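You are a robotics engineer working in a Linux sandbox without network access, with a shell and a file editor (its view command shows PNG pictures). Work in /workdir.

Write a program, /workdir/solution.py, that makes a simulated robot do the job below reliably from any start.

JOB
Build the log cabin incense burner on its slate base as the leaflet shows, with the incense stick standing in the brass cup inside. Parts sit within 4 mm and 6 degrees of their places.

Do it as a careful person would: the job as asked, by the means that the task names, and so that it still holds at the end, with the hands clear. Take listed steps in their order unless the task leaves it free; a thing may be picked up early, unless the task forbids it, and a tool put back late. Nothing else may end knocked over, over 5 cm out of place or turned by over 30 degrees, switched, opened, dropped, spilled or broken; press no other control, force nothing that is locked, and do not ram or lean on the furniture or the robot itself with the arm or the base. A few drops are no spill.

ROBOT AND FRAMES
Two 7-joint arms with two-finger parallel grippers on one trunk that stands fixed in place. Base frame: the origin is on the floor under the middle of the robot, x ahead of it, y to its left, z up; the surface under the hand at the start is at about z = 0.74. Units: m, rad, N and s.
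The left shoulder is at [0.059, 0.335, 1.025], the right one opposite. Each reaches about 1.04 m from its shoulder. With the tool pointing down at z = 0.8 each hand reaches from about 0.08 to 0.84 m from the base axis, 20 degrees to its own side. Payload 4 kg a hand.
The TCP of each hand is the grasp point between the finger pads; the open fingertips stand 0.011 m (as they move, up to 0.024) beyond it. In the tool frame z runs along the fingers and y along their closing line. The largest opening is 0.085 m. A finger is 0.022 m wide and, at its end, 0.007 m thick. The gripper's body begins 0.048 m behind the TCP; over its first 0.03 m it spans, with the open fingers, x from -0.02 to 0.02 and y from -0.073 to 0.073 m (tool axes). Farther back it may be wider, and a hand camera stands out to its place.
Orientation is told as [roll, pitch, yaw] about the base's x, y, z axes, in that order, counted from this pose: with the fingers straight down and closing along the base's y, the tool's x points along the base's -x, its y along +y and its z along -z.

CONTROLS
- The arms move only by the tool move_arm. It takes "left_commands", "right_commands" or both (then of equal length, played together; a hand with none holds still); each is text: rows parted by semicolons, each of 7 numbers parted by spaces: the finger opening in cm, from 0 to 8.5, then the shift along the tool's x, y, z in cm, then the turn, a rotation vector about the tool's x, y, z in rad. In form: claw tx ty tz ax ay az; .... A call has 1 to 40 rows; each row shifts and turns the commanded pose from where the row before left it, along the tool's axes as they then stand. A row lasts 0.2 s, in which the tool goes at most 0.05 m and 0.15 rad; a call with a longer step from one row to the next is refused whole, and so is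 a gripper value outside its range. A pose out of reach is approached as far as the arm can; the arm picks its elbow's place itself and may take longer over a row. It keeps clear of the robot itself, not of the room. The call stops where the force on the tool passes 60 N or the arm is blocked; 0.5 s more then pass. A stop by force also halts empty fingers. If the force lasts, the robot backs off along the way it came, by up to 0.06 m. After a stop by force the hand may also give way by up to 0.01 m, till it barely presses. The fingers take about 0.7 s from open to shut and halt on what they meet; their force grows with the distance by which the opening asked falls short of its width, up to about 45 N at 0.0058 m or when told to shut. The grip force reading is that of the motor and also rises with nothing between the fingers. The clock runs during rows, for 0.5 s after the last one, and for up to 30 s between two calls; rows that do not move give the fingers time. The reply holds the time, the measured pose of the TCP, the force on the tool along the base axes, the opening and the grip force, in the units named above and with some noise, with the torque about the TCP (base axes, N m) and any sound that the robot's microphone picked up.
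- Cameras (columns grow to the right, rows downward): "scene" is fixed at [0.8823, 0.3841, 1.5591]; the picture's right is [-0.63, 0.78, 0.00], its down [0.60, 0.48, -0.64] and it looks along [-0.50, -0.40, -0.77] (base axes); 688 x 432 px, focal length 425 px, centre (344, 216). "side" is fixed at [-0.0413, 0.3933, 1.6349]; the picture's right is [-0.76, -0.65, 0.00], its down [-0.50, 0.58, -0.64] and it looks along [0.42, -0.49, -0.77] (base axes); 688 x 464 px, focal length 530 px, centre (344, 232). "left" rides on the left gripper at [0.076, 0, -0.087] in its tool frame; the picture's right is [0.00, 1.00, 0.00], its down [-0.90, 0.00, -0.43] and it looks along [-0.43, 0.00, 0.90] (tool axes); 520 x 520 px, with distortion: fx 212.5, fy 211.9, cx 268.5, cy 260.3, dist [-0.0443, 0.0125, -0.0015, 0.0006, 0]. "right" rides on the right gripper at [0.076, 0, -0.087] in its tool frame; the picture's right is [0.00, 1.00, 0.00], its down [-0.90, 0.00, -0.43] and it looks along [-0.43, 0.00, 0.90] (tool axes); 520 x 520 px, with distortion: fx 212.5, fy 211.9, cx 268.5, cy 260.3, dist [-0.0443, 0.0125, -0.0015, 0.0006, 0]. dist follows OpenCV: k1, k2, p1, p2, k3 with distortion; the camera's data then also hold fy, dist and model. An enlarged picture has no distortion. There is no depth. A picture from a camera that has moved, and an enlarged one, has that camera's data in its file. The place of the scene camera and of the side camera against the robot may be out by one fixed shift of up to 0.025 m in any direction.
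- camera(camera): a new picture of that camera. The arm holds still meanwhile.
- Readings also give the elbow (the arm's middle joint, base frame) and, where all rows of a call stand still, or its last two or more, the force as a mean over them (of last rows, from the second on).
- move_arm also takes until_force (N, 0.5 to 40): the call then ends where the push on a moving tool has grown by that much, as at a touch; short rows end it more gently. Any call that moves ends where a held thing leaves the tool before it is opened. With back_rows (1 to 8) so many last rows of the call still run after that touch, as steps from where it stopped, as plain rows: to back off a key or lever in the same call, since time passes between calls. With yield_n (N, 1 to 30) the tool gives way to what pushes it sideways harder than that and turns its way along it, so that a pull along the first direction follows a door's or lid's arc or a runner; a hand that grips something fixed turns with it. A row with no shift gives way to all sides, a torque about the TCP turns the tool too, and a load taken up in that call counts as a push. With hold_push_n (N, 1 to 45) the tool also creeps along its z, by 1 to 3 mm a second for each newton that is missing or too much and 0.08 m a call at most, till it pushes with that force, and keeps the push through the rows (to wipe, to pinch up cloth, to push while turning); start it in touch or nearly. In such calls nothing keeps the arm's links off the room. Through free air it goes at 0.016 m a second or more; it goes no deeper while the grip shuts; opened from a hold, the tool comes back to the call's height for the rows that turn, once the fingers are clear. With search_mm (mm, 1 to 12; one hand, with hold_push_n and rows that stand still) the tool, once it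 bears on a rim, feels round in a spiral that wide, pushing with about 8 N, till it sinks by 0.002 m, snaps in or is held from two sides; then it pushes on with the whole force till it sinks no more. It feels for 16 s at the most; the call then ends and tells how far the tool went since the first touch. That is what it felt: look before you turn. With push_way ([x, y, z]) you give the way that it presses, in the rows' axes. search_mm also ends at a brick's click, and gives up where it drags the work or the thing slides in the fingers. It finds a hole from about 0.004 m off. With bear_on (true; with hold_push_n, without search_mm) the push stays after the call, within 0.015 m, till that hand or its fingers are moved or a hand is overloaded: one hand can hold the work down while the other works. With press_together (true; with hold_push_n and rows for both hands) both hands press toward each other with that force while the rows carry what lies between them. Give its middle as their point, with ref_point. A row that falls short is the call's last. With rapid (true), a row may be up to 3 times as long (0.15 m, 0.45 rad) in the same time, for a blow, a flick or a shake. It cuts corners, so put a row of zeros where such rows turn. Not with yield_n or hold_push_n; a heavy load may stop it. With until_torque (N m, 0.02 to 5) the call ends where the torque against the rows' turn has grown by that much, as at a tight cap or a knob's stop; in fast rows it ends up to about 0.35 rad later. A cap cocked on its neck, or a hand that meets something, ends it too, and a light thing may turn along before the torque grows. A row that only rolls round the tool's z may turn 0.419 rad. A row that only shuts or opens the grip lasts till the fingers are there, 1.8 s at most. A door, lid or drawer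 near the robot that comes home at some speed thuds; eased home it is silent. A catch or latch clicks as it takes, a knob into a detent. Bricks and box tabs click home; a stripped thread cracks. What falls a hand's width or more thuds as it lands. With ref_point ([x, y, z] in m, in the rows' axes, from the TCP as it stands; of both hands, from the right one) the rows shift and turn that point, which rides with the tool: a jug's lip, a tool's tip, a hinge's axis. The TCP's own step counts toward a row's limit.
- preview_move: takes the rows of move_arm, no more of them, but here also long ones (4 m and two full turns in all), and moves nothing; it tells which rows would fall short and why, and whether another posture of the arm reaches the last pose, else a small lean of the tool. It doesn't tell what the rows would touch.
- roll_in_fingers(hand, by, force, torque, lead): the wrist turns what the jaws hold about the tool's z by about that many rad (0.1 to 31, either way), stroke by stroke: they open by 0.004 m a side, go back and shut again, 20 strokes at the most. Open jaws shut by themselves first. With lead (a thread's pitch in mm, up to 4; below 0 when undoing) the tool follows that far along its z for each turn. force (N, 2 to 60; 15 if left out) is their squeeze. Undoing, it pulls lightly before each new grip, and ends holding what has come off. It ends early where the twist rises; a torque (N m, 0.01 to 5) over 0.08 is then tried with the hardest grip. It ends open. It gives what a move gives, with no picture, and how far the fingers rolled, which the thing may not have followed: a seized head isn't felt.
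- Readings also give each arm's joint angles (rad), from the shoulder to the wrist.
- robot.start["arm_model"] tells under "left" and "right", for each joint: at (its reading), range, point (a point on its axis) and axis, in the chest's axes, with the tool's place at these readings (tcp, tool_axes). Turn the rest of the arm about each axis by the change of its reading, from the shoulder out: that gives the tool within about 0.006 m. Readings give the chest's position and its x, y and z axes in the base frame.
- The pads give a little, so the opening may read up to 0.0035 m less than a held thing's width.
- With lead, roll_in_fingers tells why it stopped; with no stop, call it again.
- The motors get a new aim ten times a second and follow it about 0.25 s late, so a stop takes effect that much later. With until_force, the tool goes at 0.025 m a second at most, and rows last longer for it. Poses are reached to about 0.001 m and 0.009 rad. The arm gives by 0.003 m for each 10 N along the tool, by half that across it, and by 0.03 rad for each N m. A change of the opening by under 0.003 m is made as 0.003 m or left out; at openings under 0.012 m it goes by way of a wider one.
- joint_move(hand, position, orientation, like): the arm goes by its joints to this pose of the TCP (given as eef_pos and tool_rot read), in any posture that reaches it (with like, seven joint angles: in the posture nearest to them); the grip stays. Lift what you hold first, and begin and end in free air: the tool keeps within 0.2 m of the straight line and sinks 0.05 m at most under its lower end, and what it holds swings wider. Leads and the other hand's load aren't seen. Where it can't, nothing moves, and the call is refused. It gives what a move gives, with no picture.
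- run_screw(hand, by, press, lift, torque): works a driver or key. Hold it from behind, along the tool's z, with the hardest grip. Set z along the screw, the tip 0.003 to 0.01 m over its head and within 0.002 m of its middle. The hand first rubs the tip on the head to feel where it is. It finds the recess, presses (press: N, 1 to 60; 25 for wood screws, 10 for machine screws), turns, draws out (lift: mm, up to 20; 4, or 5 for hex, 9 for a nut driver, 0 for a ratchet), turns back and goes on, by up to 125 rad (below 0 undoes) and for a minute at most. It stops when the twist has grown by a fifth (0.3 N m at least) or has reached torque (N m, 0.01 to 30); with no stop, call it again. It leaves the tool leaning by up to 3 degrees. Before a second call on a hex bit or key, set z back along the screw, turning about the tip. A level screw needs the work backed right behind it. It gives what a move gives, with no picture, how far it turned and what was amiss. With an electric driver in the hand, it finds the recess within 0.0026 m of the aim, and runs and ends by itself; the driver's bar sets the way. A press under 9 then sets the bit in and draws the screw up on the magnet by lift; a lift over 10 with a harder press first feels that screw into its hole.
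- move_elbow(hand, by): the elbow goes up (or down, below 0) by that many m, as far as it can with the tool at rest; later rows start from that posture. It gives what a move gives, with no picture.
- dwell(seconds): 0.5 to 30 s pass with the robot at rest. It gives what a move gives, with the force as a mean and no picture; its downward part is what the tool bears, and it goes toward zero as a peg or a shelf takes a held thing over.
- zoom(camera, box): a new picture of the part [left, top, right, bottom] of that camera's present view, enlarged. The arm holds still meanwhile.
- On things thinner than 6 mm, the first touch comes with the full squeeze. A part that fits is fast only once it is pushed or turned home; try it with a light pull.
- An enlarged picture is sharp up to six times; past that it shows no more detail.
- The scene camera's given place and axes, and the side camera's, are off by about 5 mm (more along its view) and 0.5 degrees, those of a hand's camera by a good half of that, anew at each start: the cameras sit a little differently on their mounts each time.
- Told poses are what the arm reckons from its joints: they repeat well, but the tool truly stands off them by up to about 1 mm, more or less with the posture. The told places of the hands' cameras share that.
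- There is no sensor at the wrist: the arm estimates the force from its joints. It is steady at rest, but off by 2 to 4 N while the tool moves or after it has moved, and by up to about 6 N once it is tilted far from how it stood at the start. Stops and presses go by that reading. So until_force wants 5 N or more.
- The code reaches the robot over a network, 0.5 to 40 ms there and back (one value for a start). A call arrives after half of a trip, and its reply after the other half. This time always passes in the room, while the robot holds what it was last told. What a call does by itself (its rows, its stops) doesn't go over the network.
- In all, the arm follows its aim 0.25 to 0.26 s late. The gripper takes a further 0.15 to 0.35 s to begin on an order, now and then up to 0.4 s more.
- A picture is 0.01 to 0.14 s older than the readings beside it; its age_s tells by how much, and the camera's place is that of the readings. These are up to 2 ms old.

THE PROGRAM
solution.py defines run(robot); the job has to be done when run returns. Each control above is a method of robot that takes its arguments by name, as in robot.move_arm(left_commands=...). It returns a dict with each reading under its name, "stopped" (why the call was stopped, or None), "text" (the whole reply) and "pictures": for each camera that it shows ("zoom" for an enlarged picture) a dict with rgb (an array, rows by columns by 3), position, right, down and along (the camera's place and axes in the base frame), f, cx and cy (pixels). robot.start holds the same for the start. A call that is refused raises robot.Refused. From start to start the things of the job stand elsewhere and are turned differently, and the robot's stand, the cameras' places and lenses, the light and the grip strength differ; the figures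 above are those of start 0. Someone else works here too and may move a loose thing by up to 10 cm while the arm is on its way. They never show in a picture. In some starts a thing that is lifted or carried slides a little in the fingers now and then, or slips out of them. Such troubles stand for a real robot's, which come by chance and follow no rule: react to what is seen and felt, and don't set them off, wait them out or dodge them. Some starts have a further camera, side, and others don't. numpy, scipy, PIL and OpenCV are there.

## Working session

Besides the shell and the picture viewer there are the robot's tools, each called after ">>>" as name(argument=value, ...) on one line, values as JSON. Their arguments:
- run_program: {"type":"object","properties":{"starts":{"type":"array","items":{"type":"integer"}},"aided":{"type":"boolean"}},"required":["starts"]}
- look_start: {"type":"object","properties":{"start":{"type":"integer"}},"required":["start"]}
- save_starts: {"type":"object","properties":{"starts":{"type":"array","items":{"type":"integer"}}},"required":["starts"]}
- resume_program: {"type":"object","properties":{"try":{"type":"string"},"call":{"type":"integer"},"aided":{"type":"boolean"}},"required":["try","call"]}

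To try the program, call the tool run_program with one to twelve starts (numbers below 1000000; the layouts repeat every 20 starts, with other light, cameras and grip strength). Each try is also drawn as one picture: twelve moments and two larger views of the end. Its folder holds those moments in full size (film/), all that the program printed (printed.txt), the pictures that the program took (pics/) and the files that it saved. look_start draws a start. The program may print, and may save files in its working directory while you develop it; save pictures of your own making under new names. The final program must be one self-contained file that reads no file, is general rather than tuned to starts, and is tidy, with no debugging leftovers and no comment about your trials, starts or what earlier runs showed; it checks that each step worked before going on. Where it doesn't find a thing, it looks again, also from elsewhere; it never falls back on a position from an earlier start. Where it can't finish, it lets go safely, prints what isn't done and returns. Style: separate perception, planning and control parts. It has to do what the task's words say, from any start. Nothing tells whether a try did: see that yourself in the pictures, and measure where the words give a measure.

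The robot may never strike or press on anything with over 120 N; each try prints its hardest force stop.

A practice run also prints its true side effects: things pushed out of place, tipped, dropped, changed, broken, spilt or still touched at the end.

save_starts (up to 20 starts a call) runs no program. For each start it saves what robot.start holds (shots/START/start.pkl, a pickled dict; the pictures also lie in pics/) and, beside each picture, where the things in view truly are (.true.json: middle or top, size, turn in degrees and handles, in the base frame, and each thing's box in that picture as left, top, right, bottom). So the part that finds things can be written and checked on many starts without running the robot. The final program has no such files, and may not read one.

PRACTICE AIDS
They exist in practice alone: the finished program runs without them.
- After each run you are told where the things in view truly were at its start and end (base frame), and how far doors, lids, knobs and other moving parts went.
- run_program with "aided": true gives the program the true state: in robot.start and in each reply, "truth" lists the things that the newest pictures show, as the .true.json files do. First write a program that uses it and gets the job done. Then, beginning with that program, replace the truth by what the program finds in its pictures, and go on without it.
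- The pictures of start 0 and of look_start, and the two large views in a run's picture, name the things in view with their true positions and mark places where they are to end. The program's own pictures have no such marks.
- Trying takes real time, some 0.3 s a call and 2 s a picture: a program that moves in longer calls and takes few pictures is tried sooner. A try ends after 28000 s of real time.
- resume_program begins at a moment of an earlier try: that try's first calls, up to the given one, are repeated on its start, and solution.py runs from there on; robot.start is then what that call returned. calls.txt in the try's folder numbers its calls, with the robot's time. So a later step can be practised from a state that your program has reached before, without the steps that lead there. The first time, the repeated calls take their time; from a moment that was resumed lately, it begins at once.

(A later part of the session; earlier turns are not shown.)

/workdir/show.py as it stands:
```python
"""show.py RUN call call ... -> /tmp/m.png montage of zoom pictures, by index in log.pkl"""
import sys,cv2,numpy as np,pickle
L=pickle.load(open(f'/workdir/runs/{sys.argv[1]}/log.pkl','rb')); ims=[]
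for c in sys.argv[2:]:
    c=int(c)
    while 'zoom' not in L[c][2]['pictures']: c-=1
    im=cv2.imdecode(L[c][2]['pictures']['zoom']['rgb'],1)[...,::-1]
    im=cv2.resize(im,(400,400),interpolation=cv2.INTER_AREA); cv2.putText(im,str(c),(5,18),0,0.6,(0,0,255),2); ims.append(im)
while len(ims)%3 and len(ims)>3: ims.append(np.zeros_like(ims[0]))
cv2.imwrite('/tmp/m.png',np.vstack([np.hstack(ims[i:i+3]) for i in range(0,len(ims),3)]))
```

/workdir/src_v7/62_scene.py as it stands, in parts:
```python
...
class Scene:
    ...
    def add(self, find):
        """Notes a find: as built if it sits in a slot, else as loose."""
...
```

>>> run_program(starts=[100,101,102,103,104,105,106,107,108,109,110,111])

```text
start 100: the program ran to its end; ended at 473 s after 322 calls; force stops 0; side effects: none; picture: runs/028_start100/film.png
truly, at the start (base frame, m): slate base middle [0.531, -0.054, 0.754], turned -95.0 degrees; incense stick middle [0.321, -0.001, 0.755], turned 43.0 degrees; short notched log middle [0.254, -0.284, 0.753], turned -74.0 degrees; long notched log middle [0.272, 0.312, 0.753], turned -79.0 degrees; short notched log middle [0.376, -0.32, 0.753], turned 35.0 degrees; long notched log middle [0.35, 0.298, 0.753], turned -84.0 degrees; short notched log middle [0.468, -0.514, 0.753], turned 17.0 degrees; long notched log middle [0.414, 0.238, 0.753], turned -91.0 degrees; short notched log middle [0.319, -0.121, 0.753], turned -2.0 degrees; long notched log middle [0.463, 0.228, 0.753], turned -93.0 degrees; cabin gable middle [0.535, 0.234, 0.772], turned -85.0 degrees; cabin gable middle [0.614, 0.242, 0.772], turned -103.0 degrees; cabin doorway middle [0.359, 0.109, 0.768], turned 119.0 degrees; cabin roof middle [0.572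, -0.286, 0.786], turned -178.0 degrees; stone chimney middle [0.249, 0.051, 0.757], turned 133.0 degrees; log cabin leaflet middle [0.799, -0.04, 0.873], turned -90.0 degrees
truly, at the end (base frame, m): slate base middle [0.531, -0.054, 0.754], turned -95.0 degrees; incense stick middle [0.545, -0.056, 0.774], turned 86.0 degrees; short notched log middle [0.55, 0.015, 0.795], turned -4.0 degrees; long notched log middle [0.495, -0.052, 0.782], turned -94.0 degrees; short notched log middle [0.539, -0.125, 0.795], turned -5.0 degrees; long notched log middle [0.595, -0.059, 0.782], turned -94.0 degrees; short notched log middle [0.55, 0.014, 0.769], turned -4.0 degrees; long notched log middle [0.494, -0.051, 0.808], turned -95.0 degrees; short notched log middle [0.539, -0.125, 0.769], turned -5.0 degrees; long notched log middle [0.594, -0.059, 0.808], turned -95.0 degrees; cabin gable middle [0.55, 0.015, 0.84], turned -5.0 degrees; cabin gable middle [0.538, -0.125, 0.84], turned 175.0 degrees; cabin doorway middle [0.466, -0.049, 0.784], turned -95.0 degrees; cabin roof middle [0.544, -0.055, 0.861], turned -95.0 degrees; stone chimney middle [0.543, -0.055, 0.91], turned 85.0 degrees
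the gable slipped out of the fingers; looking again
the cabin is built
END t=473 real=1078 cpu=67 calls=322

start 101: the program ran to its end; ended at 430 s after 298 calls; force stops 0; side effects: none; picture: runs/028_start101/film.png
truly, at the start (base frame, m): slate base middle [0.594, 0.006, 0.754], turned -170.0 degrees; incense stick middle [0.675, -0.229, 0.755], turned -107.0 degrees; short notched log middle [0.511, -0.192, 0.753], turned -5.0 degrees; long notched log middle [0.426, 0.318, 0.753], turned -101.0 degrees; short notched log middle [0.39, -0.229, 0.753], turned 94.0 degrees; long notched log middle [0.492, 0.28, 0.753], turned -90.0 degrees; short notched log middle [0.53, -0.297, 0.753], turned 44.0 degrees; long notched log middle [0.55, 0.388, 0.753], turned -82.0 degrees; short notched log middle [0.497, -0.505, 0.753], turned 170.0 degrees; long notched log middle [0.63, 0.272, 0.753], turned -91.0 degrees; cabin gable middle [0.698, 0.235, 0.772], turned -97.0 degrees; cabin gable middle [0.82, 0.309, 0.772], turned -35.0 degrees; cabin doorway middle [0.56, 0.173, 0.768], turned -67.0 degrees; cabin roof middle [0.732, -0.381, 0.786], turned -107.0 degrees; stone chimney middle [0.418, -0.013, 0.757], turned -110.0 degrees
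truly, at the end (base frame, m): slate base middle [0.594, 0.006, 0.754], turned -170.0 degrees; incense stick middle [0.597, -0.007, 0.774], turned -94.0 degrees; short notched log middle [0.528, -0.02, 0.795], turned -80.0 degrees; long notched log middle [0.605, -0.058, 0.808], turned -170.0 degrees; short notched log middle [0.666, 0.004, 0.795], turned 100.0 degrees; long notched log middle [0.606, -0.057, 0.782], turned -170.0 degrees; short notched log middle [0.666, 0.005, 0.769], turned 100.0 degrees; long notched log middle [0.588, 0.042, 0.782], turned 10.0 degrees; short notched log middle [0.528, -0.019, 0.769], turned -80.0 degrees; long notched log middle [0.588, 0.041, 0.808], turned 10.0 degrees; cabin gable middle [0.528, -0.02, 0.84], turned -80.0 degrees; cabin gable middle [0.666, 0.005, 0.84], turned -80.0 degrees; cabin doorway middle [0.583, 0.071, 0.784], turned -170.0 degrees; cabin roof middle [0.597, -0.008, 0.861], turned -170.0 degrees; stone chimney middle [0.597, -0.007, 0.91], turned -170.0 degrees
the cabin is built
END t=430 real=950 cpu=58 calls=298

start 102: the program ran to its end; ended at 510 s after 340 calls; force stops 0; side effects: none; picture: runs/028_start102/film.png
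truly, at the start (base frame, m): slate base middle [0.502, 0.068, 0.754], turned 114.0 degrees; incense stick middle [0.566, -0.104, 0.755], turned 27.0 degrees; short notched log middle [0.35, -0.152, 0.753], turned 9.0 degrees; long notched log middle [0.275, 0.296, 0.753], turned -100.0 degrees; short notched log middle [0.313, -0.227, 0.753], turned -1.0 degrees; long notched log middle [0.338, 0.351, 0.753], turned -94.0 degrees; short notched log middle [0.34, -0.27, 0.753], turned 0.0 degrees; long notched log middle [0.399, 0.356, 0.753], turned -93.0 degrees; short notched log middle [0.303, -0.438, 0.753], turned 78.0 degrees; long notched log middle [0.46, 0.357, 0.753], turned -84.0 degrees; cabin gable middle [0.521, 0.347, 0.772], turned -89.0 degrees; cabin gable middle [0.581, 0.431, 0.772], turned -93.0 degrees; cabin doorway middle [0.271, 0.116, 0.768], turned -101.0 degrees; cabin roof middle [0.556, -0.284, 0.786], turned -103.0 degrees; stone chimney middle [0.315, -0.046, 0.757], turned -165.0 degrees; log cabin leaflet middle [0.8, 0.125, 0.873], turned -91.0 degrees
truly, at the end (base frame, m): slate base middle [0.502, 0.068, 0.754], turned 114.0 degrees; incense stick middle [0.491, 0.062, 0.774], turned 42.0 degrees; short notched log middle [0.519, -0.001, 0.769], turned 24.0 degrees; long notched log middle [0.445, 0.042, 0.782], turned -65.0 degrees; short notched log middle [0.52, -0.001, 0.795], turned 25.0 degrees; long notched log middle [0.444, 0.042, 0.808], turned 115.0 degrees; short notched log middle [0.461, 0.126, 0.795], turned 25.0 degrees; long notched log middle [0.536, 0.083, 0.782], turned 115.0 degrees; short notched log middle [0.461, 0.126, 0.769], turned 24.0 degrees; long notched log middle [0.535, 0.083, 0.808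], turned -65.0 degrees; cabin gable middle [0.461, 0.126, 0.84], turned -156.0 degrees; cabin gable middle [0.518, -0.002, 0.84], turned -155.0 degrees; cabin doorway middle [0.564, 0.096, 0.784], turned 115.0 degrees; cabin roof middle [0.489, 0.062, 0.861], turned -66.0 degrees; stone chimney middle [0.489, 0.062, 0.91], turned -156.0 degrees
the doorway has turned too far in the fingers; looking again
the cabin is built
END t=510 real=1114 cpu=76 calls=340

start 103: the program ran to its end; ended at 450 s after 313 calls; force stops 0; side effects: none; picture: runs/028_start103/film.png
truly, at the start (base frame, m): slate base middle [0.549, -0.085, 0.754], turned -98.0 degrees; incense stick middle [0.361, -0.149, 0.755], turned -35.0 degrees; short notched log middle [0.407, -0.507, 0.753], turned 99.0 degrees; long notched log middle [0.354, 0.155, 0.753], turned -87.0 degrees; short notched log middle [0.418, -0.286, 0.753], turned -7.0 degrees; long notched log middle [0.428, 0.172, 0.753], turned -92.0 degrees; short notched log middle [0.436, -0.37, 0.753], turned -11.0 degrees; long notched log middle [0.52, 0.227, 0.753], turned -88.0 degrees; short notched log middle [0.528, -0.541, 0.753], turned 150.0 degrees; long notched log middle [0.566, 0.23, 0.753], turned -90.0 degrees; cabin gable middle [0.806, 0.252, 0.772], turned 93.0 degrees; cabin gable middle [0.678, 0.229, 0.772], turned 160.0 degrees; cabin doorway middle [0.709, 0.054, 0.768], turned -54.0 degrees; cabin roof middle [0.64, -0.34, 0.786], turned -90.0 degrees; stone chimney middle [0.481, 0.079, 0.757], turned 170.0 degrees; log cabin leaflet middle [0.868, -0.078, 0.873], turned -86.0 degrees
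truly, at the end (base frame, m): slate base middle [0.549, -0.085, 0.754], turned -98.0 degrees; incense stick middle [0.563, -0.087, 0.774], turned 12.0 degrees; short notched log middle [0.572, -0.017, 0.769], turned 172.0 degrees; long notched log middle [0.513, -0.079, 0.782], turned -98.0 degrees; short notched log middle [0.573, -0.017, 0.795], turned -8.0 degrees; long notched log middle [0.612, -0.093, 0.782], turned -98.0 degrees; short notched log middle [0.553, -0.156, 0.795], turned -8.0 degrees; long notched log middle [0.612, -0.093, 0.808], turned -98.0 degrees; short notched log middle [0.553, -0.155, 0.769], turned 172.0 degrees; long notched log middle [0.513, -0.079, 0.808], turned -98.0 degrees; cabin gable middle [0.553, -0.155, 0.84], turned 172.0 degrees; cabin gable middle [0.573, -0.017, 0.84], turned 172.0 degrees; cabin doorway middle [0.482, -0.075, 0.784], turned -98.0 degrees; cabin roof middle [0.563, -0.086, 0.861], turned -98.0 degrees; stone chimney middle [0.563, -0.086, 0.91], turned 172.0 degrees
the long log may not sit right; looking again
the cabin is built
END t=450 real=997 cpu=64 calls=313

start 104: the program ran to its end; ended at 503 s after 329 calls; force stops 0; side effects: none; picture: runs/028_start104/film.png
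truly, at the start (base frame, m): slate base middle [0.538, 0.041, 0.754], turned -76.0 degrees; incense stick middle [0.305, -0.09, 0.755], turned -21.0 degrees; short notched log middle [0.415, -0.154, 0.753], turned 0.0 degrees; long notched log middle [0.289, 0.355, 0.753], turned -87.0 degrees; short notched log middle [0.387, -0.222, 0.753], turned -6.0 degrees; long notched log middle [0.429, 0.341, 0.753], turned -80.0 degrees; short notched log middle [0.403, -0.307, 0.753], turned -170.0 degrees; long notched log middle [0.353, 0.383, 0.753], turned 87.0 degrees; short notched log middle [0.452, -0.433, 0.753], turned -91.0 degrees; long notched log middle [0.714, 0.2, 0.753], turned 89.0 degrees; cabin gable middle [0.598, 0.268, 0.772], turned 79.0 degrees; cabin gable middle [0.605, 0.471, 0.772], turned -152.0 degrees; cabin doorway middle [0.375, -0.084, 0.768], turned 139.0 degrees; cabin roof middle [0.599, -0.264, 0.786], turned -90.0 degrees; stone chimney middle [0.361, -0.018, 0.757], turned 99.0 degrees; log cabin leaflet middle [0.857, 0.054, 0.873], turned -90.0 degrees
truly, at the end (base frame, m): slate base middle [0.538, 0.041, 0.754], turned -76.0 degrees; incense stick middle [0.552, 0.044, 0.774], turned 33.0 degrees; short notched log middle [0.535, 0.112, 0.795], turned 13.0 degrees; long notched log middle [0.503, 0.032, 0.808], turned -76.0 degrees; short notched log middle [0.567, -0.024, 0.769], turned 14.0 degrees; long notched log middle [0.503, 0.032, 0.782], turned -76.0 degrees; short notched log middle [0.567, -0.024, 0.795], turned -166.0 degrees; long notched log middle [0.6, 0.056, 0.808], turned 104.0 degrees; short notched log middle [0.535, 0.112, 0.769], turned 14.0 degrees; long notched log middle [0.6, 0.056, 0.782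], turned 103.0 degrees; cabin gable middle [0.568, -0.024, 0.84], turned 13.0 degrees; cabin gable middle [0.535, 0.112, 0.84], turned -167.0 degrees; cabin doorway middle [0.474, 0.025, 0.784], turned -76.0 degrees; cabin roof middle [0.551, 0.044, 0.861], turned -77.0 degrees; stone chimney middle [0.552, 0.045, 0.91], turned 103.0 degrees
the left hand did not get to where it was sent; looking again
the cabin is built
END t=503 real=1069 cpu=82 calls=329

start 105: the program ran to its end; ended at 571 s after 359 calls; force stops 0; side effects: none; picture: runs/028_start105/film.png
truly, at the start (base frame, m): slate base middle [0.538, -0.089, 0.754], turned -92.0 degrees; incense stick middle [0.299, 0.088, 0.755], turned 25.0 degrees; short notched log middle [0.334, -0.138, 0.753], turned 165.0 degrees; long notched log middle [0.291, 0.252, 0.753], turned -84.0 degrees; short notched log middle [0.329, -0.248, 0.753], turned -11.0 degrees; long notched log middle [0.342, 0.23, 0.753], turned -90.0 degrees; short notched log middle [0.272, -0.461, 0.753], turned -100.0 degrees; long notched log middle [0.41, 0.232, 0.753], turned -89.0 degrees; short notched log middle [0.38, -0.452, 0.753], turned 89.0 degrees; long notched log middle [0.462, 0.219, 0.753], turned -90.0 degrees; cabin gable middle [0.533, 0.267, 0.772], turned -93.0 degrees; cabin gable middle [0.604, 0.181, 0.772], turned 111.0 degrees; cabin doorway middle [0.235, 0.255, 0.768], turned 92.0 degrees; cabin roof middle [0.544, -0.361, 0.786], turned -100.0 degrees; stone chimney middle [0.382, -0.055, 0.757], turned -67.0 degrees; log cabin leaflet middle [0.787, 0.063, 0.873], turned -84.0 degrees
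truly, at the end (base frame, m): slate base middle [0.538, -0.089, 0.754], turned -92.0 degrees; incense stick middle [0.553, -0.09, 0.774], turned 51.0 degrees; short notched log middle [0.555, -0.019, 0.769], turned 178.0 degrees; long notched log middle [0.503, -0.087, 0.808], turned -92.0 degrees; short notched log middle [0.55, -0.159, 0.769], turned -2.0 degrees; long notched log middle [0.603, -0.09, 0.808], turned -92.0 degrees; short notched log middle [0.551, -0.159, 0.795], turned 178.0 degrees; long notched log middle [0.603, -0.091, 0.782], turned -92.0 degrees; short notched log middle [0.556, -0.019, 0.795], turned 178.0 degrees; long notched log middle [0.503, -0.088, 0.782], turned -92.0 degrees; cabin gable middle [0.551, -0.159, 0.84], turned 178.0 degrees; cabin gable middle [0.555, -0.019, 0.84], turned 178.0 degrees; cabin doorway middle [0.473, -0.087, 0.784], turned -92.0 degrees; cabin roof middle [0.553, -0.089, 0.861], turned -92.0 degrees; stone chimney middle [0.553, -0.089, 0.91], turned -92.0 degrees
the long log slipped out of the fingers; looking again
the short log is not where it was; looking again
the cabin is built
END t=571 real=1267 cpu=127 calls=359

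start 106: the program ran to its end; ended at 457 s after 301 calls; force stops 0; side effects: none; picture: runs/028_start106/film.png
truly, at the start (base frame, m): slate base middle [0.506, 0.064, 0.754], turned 13.0 degrees; incense stick middle [0.519, -0.117, 0.755], turned -152.0 degrees; short notched log middle [0.357, -0.426, 0.753], turned -153.0 degrees; long notched log middle [0.293, 0.383, 0.753], turned -91.0 degrees; short notched log middle [0.312, -0.158, 0.753], turned 3.0 degrees; long notched log middle [0.343, 0.348, 0.753], turned -88.0 degrees; short notched log middle [0.332, -0.25, 0.753], turned 2.0 degrees; long notched log middle [0.409, 0.382, 0.753], turned -86.0 degrees; short notched log middle [0.296, -0.322, 0.753], turned 2.0 degrees; long notched log middle [0.476, 0.344, 0.753], turned -97.0 degrees; cabin gable middle [0.572, 0.309, 0.772], turned 96.0 degrees; cabin gable middle [0.717, 0.306, 0.772], turned 94.0 degrees; cabin doorway middle [0.267, -0.009, 0.768], turned 173.0 degrees; cabin roof middle [0.545, -0.252, 0.786], turned -87.0 degrees; stone chimney middle [0.306, 0.055, 0.757], turned -135.0 degrees
truly, at the end (base frame, m): slate base middle [0.506, 0.064, 0.754], turned 13.0 degrees; incense stick middle [0.504, 0.077, 0.774], turned -133.0 degrees; short notched log middle [0.435, 0.061, 0.795], turned -77.0 degrees; long notched log middle [0.493, 0.126, 0.808], turned -167.0 degrees; short notched log middle [0.571, 0.092, 0.769], turned 103.0 degrees; long notched log middle [0.515, 0.028, 0.808], turned -167.0 degrees; short notched log middle [0.435, 0.062, 0.769], turned -77.0 degrees; long notched log middle [0.492, 0.125, 0.782], turned 12.0 degrees; short notched log middle [0.572,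 0.092, 0.795], turned 103.0 degrees; long notched log middle [0.514, 0.028, 0.782], turned -167.0 degrees; cabin gable middle [0.436, 0.061, 0.84], turned -77.0 degrees; cabin gable middle [0.572, 0.092, 0.84], turned 103.0 degrees; cabin doorway middle [0.521, -0.001, 0.784], turned 13.0 degrees; cabin roof middle [0.504, 0.077, 0.861], turned 13.0 degrees; stone chimney middle [0.504, 0.077, 0.91], turned -77.0 degrees
the cabin is built
END t=457 real=1019 cpu=68 calls=301

start 107: the program ran to its end; ended at 498 s after 331 calls; force stops 0; side effects: none; picture: runs/028_start107/film.png
truly, at the start (base frame, m): slate base middle [0.557, -0.069, 0.754], turned 5.0 degrees; incense stick middle [0.313, 0.061, 0.755], turned -114.0 degrees; short notched log middle [0.362, -0.216, 0.753], turned -178.0 degrees; long notched log middle [0.322, 0.205, 0.753], turned -100.0 degrees; short notched log middle [0.432, -0.314, 0.753], turned 9.0 degrees; long notched log middle [0.389, 0.219, 0.753], turned -93.0 degrees; short notched log middle [0.44, -0.399, 0.753], turned 159.0 degrees; long notched log middle [0.458, 0.251, 0.753], turned -93.0 degrees; short notched log middle [0.399, -0.526, 0.753], turned -125.0 degrees; long notched log middle [0.513, 0.226, 0.753], turned -91.0 degrees; cabin gable middle [0.656, 0.353, 0.772], turned 15.0 degrees; cabin gable middle [0.613, 0.221, 0.772], turned -125.0 degrees; cabin doorway middle [0.377, 0.021, 0.768], turned 70.0 degrees; cabin roof middle [0.649, -0.329, 0.786], turned -82.0 degrees; stone chimney middle [0.363, -0.14, 0.757], turned -147.0 degrees; log cabin leaflet middle [0.84, 0.023, 0.873], turned -94.0 degrees
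truly, at the end (base frame, m): slate base middle [0.557, -0.069, 0.754], turned 5.0 degrees; incense stick middle [0.557, -0.056, 0.774], turned -85.0 degrees; short notched log middle [0.487, -0.062, 0.769], turned 95.0 degrees; long notched log middle [0.561, -0.105, 0.782], turned -175.0 degrees; short notched log middle [0.486, -0.061, 0.795], turned 95.0 degrees; long notched log middle [0.552, -0.006, 0.782], turned -175.0 degrees; short notched log middle [0.626, -0.05, 0.769], turned -85.0 degrees; long notched log middle [0.561, -0.106, 0.808], turned -175.0 degrees; short notched log middle [0.626, -0.05, 0.795], turned -85.0 degrees; long notched log middle [0.552, -0.007, 0.808], turned 5.0 degrees; cabin gable middle [0.487, -0.062, 0.84], turned -85.0 degrees; cabin gable middle [0.627, -0.05, 0.84], turned -85.0 degrees; cabin doorway middle [0.563, -0.136, 0.784], turned 5.0 degrees; cabin roof middle [0.556, -0.056, 0.861], turned 5.0 degrees; stone chimney middle [0.556, -0.057, 0.91], turned -175.0 degrees
the short log is not where it was; looking again
the cabin is built
END t=498 real=1083 cpu=86 calls=331

start 108: the program ran to its end; ended at 450 s after 298 calls; force stops 0; side effects: none; picture: runs/028_start108/film.png
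truly, at the start (base frame, m): slate base middle [0.664, -0.097, 0.754], turned -89.0 degrees; incense stick middle [0.369, 0.088, 0.755], turned -26.0 degrees; short notched log middle [0.44, -0.24, 0.753], turned 0.0 degrees; long notched log middle [0.359, 0.292, 0.753], turned -94.0 degrees; short notched log middle [0.384, -0.467, 0.753], turned -105.0 degrees; long notched log middle [0.427, 0.212, 0.753], turned -94.0 degrees; short notched log middle [0.462, -0.338, 0.753], turned -162.0 degrees; long notched log middle [0.421, -0.072, 0.753], turned -157.0 degrees; short notched log middle [0.523, -0.484, 0.753], turned 115.0 degrees; long notched log middle [0.584, 0.115, 0.753], turned 170.0 degrees; cabin gable middle [0.677, 0.265, 0.772], turned 23.0 degrees; cabin gable middle [0.737, 0.128, 0.772], turned -99.0 degrees; cabin doorway middle [0.433, 0.078, 0.768], turned -162.0 degrees; cabin roof middle [0.673, -0.361, 0.786], turned -87.0 degrees; stone chimney middle [0.436, -0.181, 0.757], turned -74.0 degrees
truly, at the end (base frame, m): slate base middle [0.664, -0.097, 0.754], turned -89.0 degrees; incense stick middle [0.677, -0.097, 0.774], turned -81.0 degrees; short notched log middle [0.679, -0.166, 0.795], turned 1.0 degrees; long notched log middle [0.729, -0.095, 0.808], turned -89.0 degrees; short notched log middle [0.678, -0.026, 0.795], turned -179.0 degrees; long notched log middle [0.629, -0.097, 0.808], turned -89.0 degrees; short notched log middle [0.677, -0.027, 0.769], turned -179.0 degrees; long notched log middle [0.628, -0.097, 0.782], turned 91.0 degrees; short notched log middle [0.678, -0.167, 0.769], turned -179.0 degrees; long notched log middle [0.728, -0.096, 0.782], turned -89.0 degrees; cabin gable middle [0.679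, -0.026, 0.84], turned 1.0 degrees; cabin gable middle [0.681, -0.166, 0.84], turned 1.0 degrees; cabin doorway middle [0.599, -0.098, 0.784], turned -89.0 degrees; cabin roof middle [0.68, -0.096, 0.861], turned -89.0 degrees; stone chimney middle [0.68, -0.096, 0.91], turned 1.0 degrees
the cabin is built
END t=450 real=979 cpu=59 calls=298

start 109: the program ran to its end; ended at 801 s after 469 calls; force stops 0; side effects: none; picture: runs/028_start109/film.png
truly, at the start (base frame, m): slate base middle [0.519, -0.059, 0.754], turned 84.0 degrees; incense stick middle [0.381, -0.243, 0.755], turned 70.0 degrees; short notched log middle [0.494, -0.226, 0.753], turned -11.0 degrees; long notched log middle [0.334, 0.229, 0.753], turned -86.0 degrees; short notched log middle [0.398, -0.296, 0.753], turned 1.0 degrees; long notched log middle [0.39, 0.26, 0.753], turned -90.0 degrees; short notched log middle [0.435, -0.372, 0.753], turned -178.0 degrees; long notched log middle [0.693, 0.015, 0.753], turned 100.0 degrees; short notched log middle [0.455, -0.552, 0.753], turned 130.0 degrees; long notched log middle [0.494, 0.258, 0.753], turned -129.0 degrees; cabin gable middle [0.608, 0.156, 0.772], turned 90.0 degrees; cabin gable middle [0.704, 0.292, 0.772], turned -142.0 degrees; cabin doorway middle [0.308, 0.087, 0.768], turned 90.0 degrees; cabin roof middle [0.724, -0.401, 0.786], turned 21.0 degrees; stone chimney middle [0.318, -0.083, 0.757], turned 167.0 degrees; log cabin leaflet middle [0.86, -0.039, 0.873], turned -93.0 degrees
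truly, at the end (base frame, m): slate base middle [0.519, -0.059, 0.754], turned 84.0 degrees; incense stick middle [0.506, -0.058, 0.774], turned -66.0 degrees; short notched log middle [0.512, 0.012, 0.769], turned -5.0 degrees; long notched log middle [0.557, -0.063, 0.808], turned -95.0 degrees; short notched log middle [0.513, 0.011, 0.795], turned -5.0 degrees; long notched log middle [0.457, -0.053, 0.808], turned -95.0 degrees; short notched log middle [0.5, -0.128, 0.795], turned 175.0 degrees; long notched log middle [0.457, -0.054, 0.782], turned 85.0 degrees; short notched log middle [0.5, -0.128, 0.769], turned 175.0 degrees; long notched log middle [0.556, -0.063, 0.782], turned -95.0 degrees; cabin gable middle [0.513, 0.012, 0.84], turned 175.0 degrees; cabin gable middle [0.501, -0.128, 0.84], turned 175.0 degrees; cabin doorway middle [0.586, -0.065, 0.784], turned 85.0 degrees; cabin roof middle [0.507, -0.058, 0.861], turned 85.0 degrees; stone chimney middle [0.507, -0.058, 0.91], turned 175.0 degrees
the incense stick slipped out of the fingers; looking again
the short log slipped out of the fingers; looking again
the long log slipped out of the fingers; looking again
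the cabin is built
END t=801 real=1641 cpu=181 calls=469

start 110: the program ran to its end; ended at 426 s after 298 calls; force stops 0; side effects: none; picture: runs/028_start110/film.png
truly, at the start (base frame, m): slate base middle [0.571, -0.05, 0.754], turned -90.0 degrees; incense stick middle [0.697, -0.18, 0.755], turned -158.0 degrees; short notched log middle [0.343, 0.016, 0.753], turned -80.0 degrees; long notched log middle [0.364, 0.276, 0.753], turned 88.0 degrees; short notched log middle [0.652, -0.265, 0.753], turned -155.0 degrees; long notched log middle [0.428, 0.355, 0.753], turned -97.0 degrees; short notched log middle [0.44, -0.292, 0.753], turned -35.0 degrees; long notched log middle [0.511, 0.195, 0.753], turned 86.0 degrees; short notched log middle [0.421, -0.481, 0.753], turned 128.0 degrees; long notched log middle [0.58, 0.239, 0.753], turned -96.0 degrees; cabin gable middle [0.67, 0.159, 0.772], turned 61.0 degrees; cabin gable middle [0.802, 0.316, 0.772], turned -5.0 degrees; cabin doorway middle [0.437, 0.16, 0.768], turned -139.0 degrees; cabin roof middle [0.688, -0.465, 0.786], turned -177.0 degrees; stone chimney middle [0.422, -0.115, 0.757], turned -32.0 degrees
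truly, at the end (base frame, m): slate base middle [0.571, -0.05, 0.754], turned -90.0 degrees; incense stick middle [0.585, -0.05, 0.774], turned -133.0 degrees; short notched log middle [0.585, 0.02, 0.769], turned 180.0 degrees; long notched log middle [0.636, -0.05, 0.782], turned 89.0 degrees; short notched log middle [0.586, -0.12, 0.769], turned -180.0 degrees; long notched log middle [0.634, -0.051, 0.808], turned -91.0 degrees; short notched log middle [0.586, 0.02, 0.795], turned 0.0 degrees; long notched log middle [0.535, -0.05, 0.782], turned 90.0 degrees; short notched log middle [0.584, -0.12, 0.795], turned 180.0 degrees; long notched log middle [0.534, -0.05, 0.808], turned -91.0 degrees; cabin gable middle [0.585, 0.02, 0.84], turned 0.0 degrees; cabin gable middle [0.583, -0.121, 0.84], turned 0.0 degrees; cabin doorway middle [0.505, -0.051, 0.784], turned -90.0 degrees; cabin roof middle [0.584, -0.05, 0.861], turned -91.0 degrees; stone chimney middle [0.584, -0.051, 0.91], turned -1.0 degrees
the cabin is built
END t=426 real=934 cpu=56 calls=298

start 111: the program ran to its end; ended at 454 s after 306 calls; force stops 0; side effects: none; picture: runs/028_start111/film.png
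truly, at the start (base frame, m): slate base middle [0.574, -0.066, 0.754], turned 87.0 degrees; incense stick middle [0.427, -0.117, 0.755], turned 24.0 degrees; short notched log middle [0.479, -0.227, 0.753], turned 10.0 degrees; long notched log middle [0.377, 0.226, 0.753], turned -92.0 degrees; short notched log middle [0.419, -0.294, 0.753], turned 7.0 degrees; long notched log middle [0.442, 0.253, 0.753], turned -96.0 degrees; short notched log middle [0.489, -0.403, 0.753], turned 2.0 degrees; long notched log middle [0.509, 0.239, 0.753], turned -97.0 degrees; short notched log middle [0.444, -0.48, 0.753], turned 171.0 degrees; long notched log middle [0.61, 0.2, 0.753], turned -86.0 degrees; cabin gable middle [0.704, 0.157, 0.772], turned 73.0 degrees; cabin gable middle [0.735, -0.015, 0.772], turned 66.0 degrees; cabin doorway middle [0.396, 0.014, 0.768], turned 34.0 degrees; cabin roof middle [0.706, -0.387, 0.786], turned 168.0 degrees; stone chimney middle [0.338, -0.064, 0.757], turned 105.0 degrees
truly, at the end (base frame, m): slate base middle [0.574, -0.066, 0.754], turned 87.0 degrees; incense stick middle [0.561, -0.065, 0.774], turned 50.0 degrees; short notched log middle [0.564, 0.005, 0.769], turned -3.0 degrees; long notched log middle [0.51, -0.062, 0.782], turned -93.0 degrees; short notched log middle [0.564, 0.006, 0.795], turned -3.0 degrees; long notched log middle [0.611, -0.067, 0.808], turned -93.0 degrees; short notched log middle [0.557, -0.135, 0.769], turned -3.0 degrees; long notched log middle [0.611, -0.066, 0.782], turned -93.0 degrees; short notched log middle [0.557, -0.134, 0.795], turned 177.0 degrees; long notched log middle [0.511, -0.062, 0.808], turned -93.0 degrees; cabin gable middle [0.564, 0.005, 0.84],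 turned -3.0 degrees; cabin gable middle [0.558, -0.134, 0.84], turned -3.0 degrees; cabin doorway middle [0.641, -0.069, 0.784], turned 87.0 degrees; cabin roof middle [0.561, -0.064, 0.861], turned -92.0 degrees; stone chimney middle [0.561, -0.064, 0.91], turned 87.0 degrees
the cabin is built
END t=454 real=976 cpu=69 calls=306
```

```bash
cd /workdir; cat > chk.py <<'E'
"""lines: start | base x y yaw | then parts as letter x y z yaw (mm, deg)"""
import sys,numpy as np
PL={'I':[(0,0,774,None)],'S':[(x,0,z,90) for x in(-70,70) for z in(769,795)],'L':[(0,y,z,0) for y in(-50,50) for z in(782,808)],
    'G':[(-70,0,840,90),(70,0,840,90)],'D':[(0,-80.7,784,0)],'R':[(0,0,861,0)],'C':[(0,0,910,0)]}
SYM={'S':180,'L':180,'G':180,'D':360,'R':180,'C':90}
for line in sys.stdin:
    if not line.strip(): continue
    name,b,*parts=line.split(','); bx,by,a=map(float,b.split()); c,s=np.cos(np.radians(a)),np.sin(np.radians(a)); R=np.array([[c,-s],[s,c]]); o=np.array([bx,by])+R@[0,13.7]
    used=set(); worst=(0,''); wa=0
    for p in parts:
        k,*v=p.split(); x,y,z,yaw=map(float,v); l=R.T@(np.array([x,y])-o)
        d,i=min((np.linalg.norm([l[0]-q[0],l[1]-q[1],z-q[2]]),i) for i,q in enumerate(PL[k])); used.add((k,i)); worst=max(worst,(d,k))
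        if k!='I': wa=max(wa,abs((yaw-a-PL[k][i][3]+SYM[k]/2)%SYM[k]-SYM[k]/2))
    print(name,'slots',len(used),'worst %.1f mm (%s)'%worst,'%.0f deg'%wa)
E
python chk.py <<'E'
100,531 -54 -95,I 545 -56 774 0,S 550 15 795 -4,L 495 -52 782 -94,S 539 -125 795 -5,L 595 -59 782 -94,S 550 14 769 -4,L 494 -51 808 -95,S 539 -125 769 -5,L 594 -59 808 -95,G 550 15 840 -5,G 538 -125 840 175,D 466 -49 784 -95,R 544 -55 861 -95,C 543 -55 910 85
101,594 6 -170,I 597 -7 774 0,S 528 -20 795 -80,L 605 -58 808 -170,S 666 4 795 100,L 606 -57 782 -170,S 666 5 769 100,L 588 42 782 10,S 528 -19 769 -80,L 588 41 808 10,G 528 -20 840 -80,G 666 5 840 -80,D 583 71 784 -170,R 597 -8 861 -170,C 597 -7 910 -170
102,502 68 114,I 491 62 774 0,S 519 -1 769 24,L 445 42 782 -65,S 520 -1 795 25,L 444 42 808 115,S 461 126 795 25,L 536 83 782 115,S 461 126 769 24,L 535 83 808 -65,G 461 126 840 -156,G 518 -2 840 -155,D 564 96 784 115,R 489 62 861 -66,C 489 62 910 -156
103,549 -85 -98,I 563 -87 774 0,S 572 -17 769 172,L 513 -79 782 -98,S 573 -17 795 -8,L 612 -93 782 -98,S 553 -156 795 -8,L 612 -93 808 -98,S 553 -155 769 172,L 513 -79 808 -98,G 553 -155 840 172,G 573 -17 840 172,D 482 -75 784 -98,R 563 -86 861 -98,C 563 -86 910 172
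104,538 41 -76,I 552 44 774 0,S 535 112 795 13,L 503 32 808 -76,S 567 -24 769 14,L 503 32 782 -76,S 567 -24 795 -166,L 600 56 808 104,S 535 112 769 14,L 600 56 782 103,G 568 -24 840 13,G 535 112 840 -167,D 474 25 784 -76,R 551 44 861 -77,C 552 45 910 103
105,538 -89 -92,I 553 -90 774 0,S 555 -19 769 178,L 503 -87 808 -92,S 550 -159 769 -2,L 603 -90 808 -92,S 551 -159 795 178,L 603 -91 782 -92,S 556 -19 795 178,L 503 -88 782 -92,G 551 -159 840 178,G 555 -19 840 178,D 473 -87 784 -92,R 553 -89 861 -92,C 553 -89 910 -92
106,506 64 13,I 504 77 774 0,S 435 61 795 -77,L 493 126 808 -167,S 571 92 769 103,L 515 28 808 -167,S 435 62 769 -77,L 492 125 782 12,S 572 92 795 103,L 514 28 782 -167,G 436 61 840 -77,G 572 92 840 103,D 521 -1 784 13,R 504 77 861 13,C 504 77 910 -77
107,557 -69 5,I 557 -56 774 0,S 487 -62 769 95,L 561 -105 782 -175,S 486 -61 795 95,L 552 -6 782 -175,S 626 -50 769 -85,L 561 -106 808 -175,S 626 -50 795 -85,L 552 -7 808 5,G 487 -62 840 -85,G 627 -50 840 -85,D 563 -136 784 5,R 556 -56 861 5,C 556 -57 910 -175
108,664 -97 -89,I 677 -97 774 0,S 679 -166 795 1,L 729 -95 808 -89,S 678 -26 795 -179,L 629 -97 808 -89,S 677 -27 769 -179,L 628 -97 782 91,S 678 -167 769 -179,L 728 -96 782 -89,G 679 -26 840 1,G 681 -166 840 1,D 599 -98 784 -89,R 680 -96 861 -89,C 680 -96 910 1
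109,519 -59 84,I 506 -58 774 0,S 512 12 769 -5,L 557 -63 808 -95,S 513 11 795 -5,L 457 -53 808 -95,S 500 -128 795 175,L 457 -54 782 85,S 500 -128 769 175,L 556 -63 782 -95,G 513 12 840 175,G 501 -128 840 175,D 586 -65 784 85,R 507 -58 861 85,C 507 -58 910 175
110,571 -50 -90,I 585 -50 774 0,S 585 20 769 180,L 636 -50 782 89,S 586 -120 769 -180,L 634 -51 808 -91,S 586 20 795 0,L 535 -50 782 90,S 584 -120 795 180,L 534 -50 808 -91,G 585 20 840 0,G 583 -121 840 0,D 505 -51 784 -90,R 584 -50 861 -91,C 584 -51 910 -1
111,574 -66 87,I 561 -65 774 0,S 564 5 769 -3,L 510 -62 782 -93,S 564 6 795 -3,L 611 -67 808 -93,S 557 -135 769 -3,L 611 -66 782 -93,S 557 -134 795 177,L 511 -62 808 -93,G 564 5 840 -3,G 558 -134 840 -3,D 641 -69 784 87,R 561 -64 861 -92,C 561 -64 910 87
E
for s in 100 102 103 104 105 107 109; do echo "== $s"; grep "TROUBLE\|DROP\|INSPECT\|HANDOVER\|UNWIND\|LANDING\|PUSH\|PICK.*none\|move.*False" runs/028_start$s/trace.txt | cut -c1-190; done
```

```text
100 slots 14 worst 1.9 mm (D) 1 deg
101 slots 14 worst 1.3 mm (L) 0 deg
102 slots 14 worst 2.1 mm (S) 1 deg
103 slots 14 worst 1.2 mm (S) 0 deg
104 slots 14 worst 1.3 mm (S) 1 deg
105 slots 14 worst 2.0 mm (D) 0 deg
106 slots 14 worst 1.4 mm (G) 1 deg
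107 slots 14 worst 1.7 mm (C) 0 deg
108 slots 14 worst 2.6 mm (G) 0 deg
109 slots 14 worst 3.1 mm (G) 1 deg
110 slots 14 worst 2.0 mm (G) 1 deg
111 slots 14 worst 2.0 mm (L) 1 deg
== 100
 335.6 #228 TROUBLE the gable slipped out of the fingers [536 234 884] 1.6s after grasp ['stopped in row 6 (left hand): the held thing left the tool; the comman']
 355.9 #243 INSPECT 5s True gable 0.98 [540 240 771] r0; TRUE None
 400.5 #275 INSPECT 4s True incense stick 0.90 [545 -55 774] rNone up[-0.00 -0.00 1.00]; TRUE None
== 102
 184.7 #115   move left False stopped in row 3 (left hand): the force on the tool changed by as much as was asked; the c left [0.1 0.5 -2.0] 0.4deg F [-0.6 0.2 1.1] gap 26.0 sq 17
 298.2 #199 TROUBLE the doorway has turned too far in the fingers [562 96 908] 10.5s after grasp []
 298.2 #199 LANDING 1s doorway 1.00 [600 -90 768] r0;
 308.4 #203   move right False stopped in row 1 (right hand): the force on the tool changed by as much as was asked; the  left [-0.6 -0.7 -5.1] 0.2deg F [-0.6 1.2 -1.3] gap 38.0 sq 17
 319.5 #211 INSPECT 6s True doorway 0.93 [602 -90 768] r0; TRUE None
 347.5 #226 INSPECT 3s True incense stick 0.88 [490 63 774] rNone up[0.01 -0.00 1.00]; TRUE None
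 433.6 #292 INSPECT 5s True incense stick 0.81 [490 63 774] rNone up[0.00 -0.00 1.00]; TRUE None
== 103
 182.6 #116 TROUBLE the long log may not sit right [612 -93 796] 12.4s after grasp []
 202.8 #131 INSPECT 3s True incense stick 0.81 [562 -86 773] rNone up[-0.00 0.00 1.00]; TRUE None
 382.1 #267 INSPECT 3s True incense stick 0.81 [562 -86 773] rNone up[0.00 -0.00 1.00]; TRUE None
== 104
  99.2 #52   move left False stopped in row 2 (left hand): the force on the tool changed by as much as was asked; the c left [0.2 0.5 -10.0] 0.3deg F [1.0 0.3 0.0] gap 40.7 sq 0
  99.2 #52 TROUBLE the left hand did not get to where it was sent [416 -156 778] 17.0s after grasp ['stopped in row 2 (left hand): the force on the tool changed by as much']
 124.6 #68 INSPECT 9s True short log 0.95 [415 -154 753] r0; TRUE None
 145.2 #74 INSPECT 6s True doorway 0.97 [415 -92 768] r0; TRUE None
 434.6 #282 INSPECT 3s True incense stick 0.82 [552 43 773] rNone up[-0.00 -0.00 1.00]; TRUE None
== 105
 164.3 #106 TROUBLE the long log slipped out of the fingers [435 191 857] 3.0s after grasp ['stopped in row 12 (left hand): the held thing left the tool; the comma']
 186.6 #121 INSPECT 8s True long log 0.81 [426 203 754] r0; TRUE None
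 205.6 #127 INSPECT 10s True long log 0.75 [291 253 753] r0; TRUE None
 225.8 #133 INSPECT 10s True long log 0.69 [342 230 754] r0; TRUE None
 266.9 #155 TROUBLE the short log is not where it was [381 -453 753] 23.1s after grasp []
 287.9 #170 INSPECT 8s True short log 0.80 [386 -392 753] r0; TRUE None
 305.8 #176 INSPECT 9s True short log 0.88 [273 -462 753] r0; TRUE None
 508.8 #313 INSPECT 4s True incense stick 0.71 [554 -89 774] rNone up[0.01 -0.01 1.00]; TRUE None
== 107
  89.1 #44   move left False stopped in row 3 (left hand): the force on the tool changed by as much as was asked; the c left [0.4 -0.2 -5.7] 0.2deg F [-0.3 2.4 1.5] gap 13.6 sq 26
  92.2 #48   move left False stopped in row 3 (left hand): the force on the tool changed by as much as was asked; the c left [0.5 0.1 -5.6] 0.1deg F [-0.9 2.8 -0.3] gap 13.6 sq 26
 196.3 #128 TROUBLE the short log is not where it was [399 -526 754] 19.7s after grasp []
 218.3 #143 INSPECT 9s True short log 0.98 [341 -576 754] r0; TRUE None
 415.5 #279 INSPECT 9s True doorway 0.76 [565 -137 784] rNone up[-0.00 0.01 1.00]; TRUE None
 432.6 #285 INSPECT 3s True incense stick 0.91 [558 -56 774] rNone up[-0.00 0.01 1.00]; TRUE None
== 109
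  86.1 #38 TROUBLE the incense stick slipped out of the fingers [420 -181 830] 1.9s after grasp ['stopped in row 7 (left hand): the held thing left the tool; the comman']
 109.6 #54 INSPECT 2s True incense stick 0.96 [385 -254 748] r1 up[0.00 1.00 -0.00]; TRUE None
 109.6 #54 PICK 0s none 240
 131.9 #62 LANDING 0s incense stick 1.00 [360 -0 755] r0;
 141.1 #66   move left False stopped in row 1 (left hand): the force on the tool changed by as much as was asked; the c left [-0.7 0.3 -2.8] 0.2deg F [-0.8 2.8 2.3] gap 13.6 sq 19
 150.6 #74 INSPECT 2s True incense stick 0.98 [361 -0 756] r0; TRUE None
 206.3 #117 TROUBLE the short log slipped out of the fingers [512 12 836] 4.1s after grasp ['stopped in row 18 (right hand): the held thing left the tool; the comm']
 227.3 #132 INSPECT 11s True short log 0.90 [511 -0 775] rNone up[0.00 0.43 0.90]; TRUE None
 247.6 #138 INSPECT 3s True incense stick 0.83 [505 -58 774] rNone up[-0.00 -0.00 1.00]; TRUE None
 280.3 #163 TROUBLE the long log slipped out of the fingers [341 214 839] 1.7s after grasp ['stopped in row 5 (right hand): the held thing left the tool; the comma']
 308.0 #179 INSPECT 10s True long log 0.79 [336 231 754] r2 up[-0.00 0.71 0.71]; TRUE None
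 425.5 #265 PICK 0s none 216
 425.5 #265 PICK 5s none 12672
 456.0 #272 HANDOVER from right
 483.1 #285 LANDING 0s long log 1.00 [420 180 753] r0;
 489.9 #289   move left False stopped in row 1 (left hand): the force on the tool changed by as much as was asked; the c left [0.9 -0.1 -10.7] 0.2deg F [0.4 1.4 -0.1] gap 27.6 sq 25
 498.5 #297 INSPECT 10s True long log 0.97 [414 183 755] r2 up[-0.00 0.71 0.71]; TRUE None
 498.5 #297 PICK 0s none 216
 498.5 #297 PICK 5s none 12672
 523.7 #304 HANDOVER from left
 550.0 #317 LANDING 1s long log 1.00 [450 180 753] r0;
 581.9 #331 INSPECT 10s True long log 0.98 [449 180 754] r0; TRUE None
 719.0 #417 INSPECT 9s True doorway 0.70 [586 -65 784] rNone up[0.00 0.01 1.00]; TRUE None
 736.6 #423 INSPECT 4s True incense stick 0.79 [506 -57 775] rNone up[0.00 0.01 1.00]; TRUE None
```

```bash
cd /workdir; sed -n 9,40p runs/028_start107/trace.txt | cut -c1-210; export OMP_NUM_THREADS=1; python show.py 028_start107 42 46 50
```

```text
  56.9 #30 PICK 0s left incense stick 0.83 [314 61 755] r0; of 240 z [-0.00 -0.00 -1.00] open 28 cost 0.8
  76.7 #32    fit fit_with_ret incense stick s0.97 n85 d [-0.1 -0.5 -0.0] [0.0 -0.0 2.3]
  78.1 #34    fit fit_with_ret incense stick s0.98 n130 d [-0.1 -0.2 -0.1] [0.0 -0.0 1.1]
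  79.7 #35   move left True  left [0.4 -0.1 0.2] 0.2deg F [-0.5 0.9 0.8] gap 28.5 sq 0
  81.0 #36   grasp #1 gap 14.1 sq 30
  81.0 #37    fit sight_load incense stick s0.95 n59 d [0.2 0.1 0.1] [-0.3 0.3 0.0]
  81.0 #37    fit sight_load incense stick s0.95 n59 d [0.1 0.1 0.1] [-0.3 0.4 0.0]
  81.0 #37    fit fit_with_ret incense stick s0.93 n59 d [-0.1 0.2 0.5] [-0.5 0.7 0.0]
  85.5 #39    fit sight_load incense stick s0.95 n61 d [-0.3 -0.1 0.3] [0.1 -0.1 0.0]
  85.5 #39    fit sight_load incense stick s0.95 n60 d [-0.5 -0.0 0.5] [0.1 0.0 0.0]
  85.5 #39    fit fit_with_ret incense stick s0.95 n61 d [-0.6 -0.0 0.7] [0.1 0.2 0.1]
  85.5 #40    fit follow_cabin slate base s0.96 n417 d [-0.3 -0.3 -0.3] [0.1 -0.0 0.0]
  87.4 #42    fit sight_load incense stick s0.95 n58 d [-0.2 0.0 0.2] [0.1 0.1 0.0]
  87.4 #42    fit sight_load incense stick s0.95 n59 d [-0.2 0.0 0.3] [0.1 0.1 0.0]
  87.4 #42    fit fit_with_ret incense stick s0.95 n60 d [-0.4 0.0 0.5] [0.1 0.3 0.1]
  87.4 #43    fit follow_cabin slate base s0.98 n284 d [0.6 -0.1 0.2] [-0.0 0.0 0.0]
  89.1 #44   move left False stopped in row 3 (left hand): the force on the tool changed by as much as was asked; the c left [0.4 -0.2 -5.7] 0.2deg F [-0.3 2.4 1.5] gap 13.6 sq 26
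  90.4 #46    fit sight_load incense stick s0.96 n68 d [-0.5 -0.0 0.1] [0.1 -0.6 0.0]
  90.4 #46    fit sight_load incense stick s0.96 n66 d [-0.6 -0.0 0.2] [0.1 -0.5 0.0]
  90.4 #46    fit fit_with_ret incense stick s0.96 n68 d [-0.4 -0.0 -0.1] [0.2 -0.8 0.1]
  90.4 #47    fit follow_cabin slate base s0.95 n284 d [0.1 0.2 -0.2] [-0.0 -0.0 -0.0]
  92.2 #48   move left False stopped in row 3 (left hand): the force on the tool changed by as much as was asked; the c left [0.5 0.1 -5.6] 0.1deg F [-0.9 2.8 -0.3] gap 13.6 sq 26
  93.5 #50    fit sight_load incense stick s0.96 n67 d [-0.3 -0.0 -0.0] [0.1 -0.4 0.0]
  93.5 #50    fit sight_load incense stick s0.96 n67 d [-0.3 -0.0 -0.1] [0.0 -0.4 0.0]
  93.5 #50    fit fit_with_ret incense stick s0.96 n66 d [-0.0 -0.0 -0.5] [0.0 -0.8 0.0]
  93.5 #51    fit follow_cabin slate base s0.96 n287 d [-0.0 -0.2 -0.0] [0.0 -0.0 0.0]
  95.1 #52   move left True  left [0.8 -0.0 0.4] 0.4deg F [-1.5 0.9 -0.1] gap 13.6 sq 26
  97.8 #55    fit follow_cabin slate base s0.95 n419 d [-0.5 0.2 0.1] [0.0 -0.0 -0.0]
  97.8 #55    explain incense stick 0.76 [557 -56 774] rNone up[0.00 0.00 1.00];
  97.8 #55 PICK 0s left short log 0.98 [363 -216 752] r0; of 216 z [-0.00 -0.00 -1.00] open 40 cost 1.0
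 100.3 #57    fit fit_with_ret short log s0.99 n358 d [0.1 0.2 0.4] [-0.0 0.0 -0.0]
 101.8 #59    fit fit_with_ret short log s0.99 n383 d [0.1 -0.2 0.6] [-0.0 0.0 -0.0]
```

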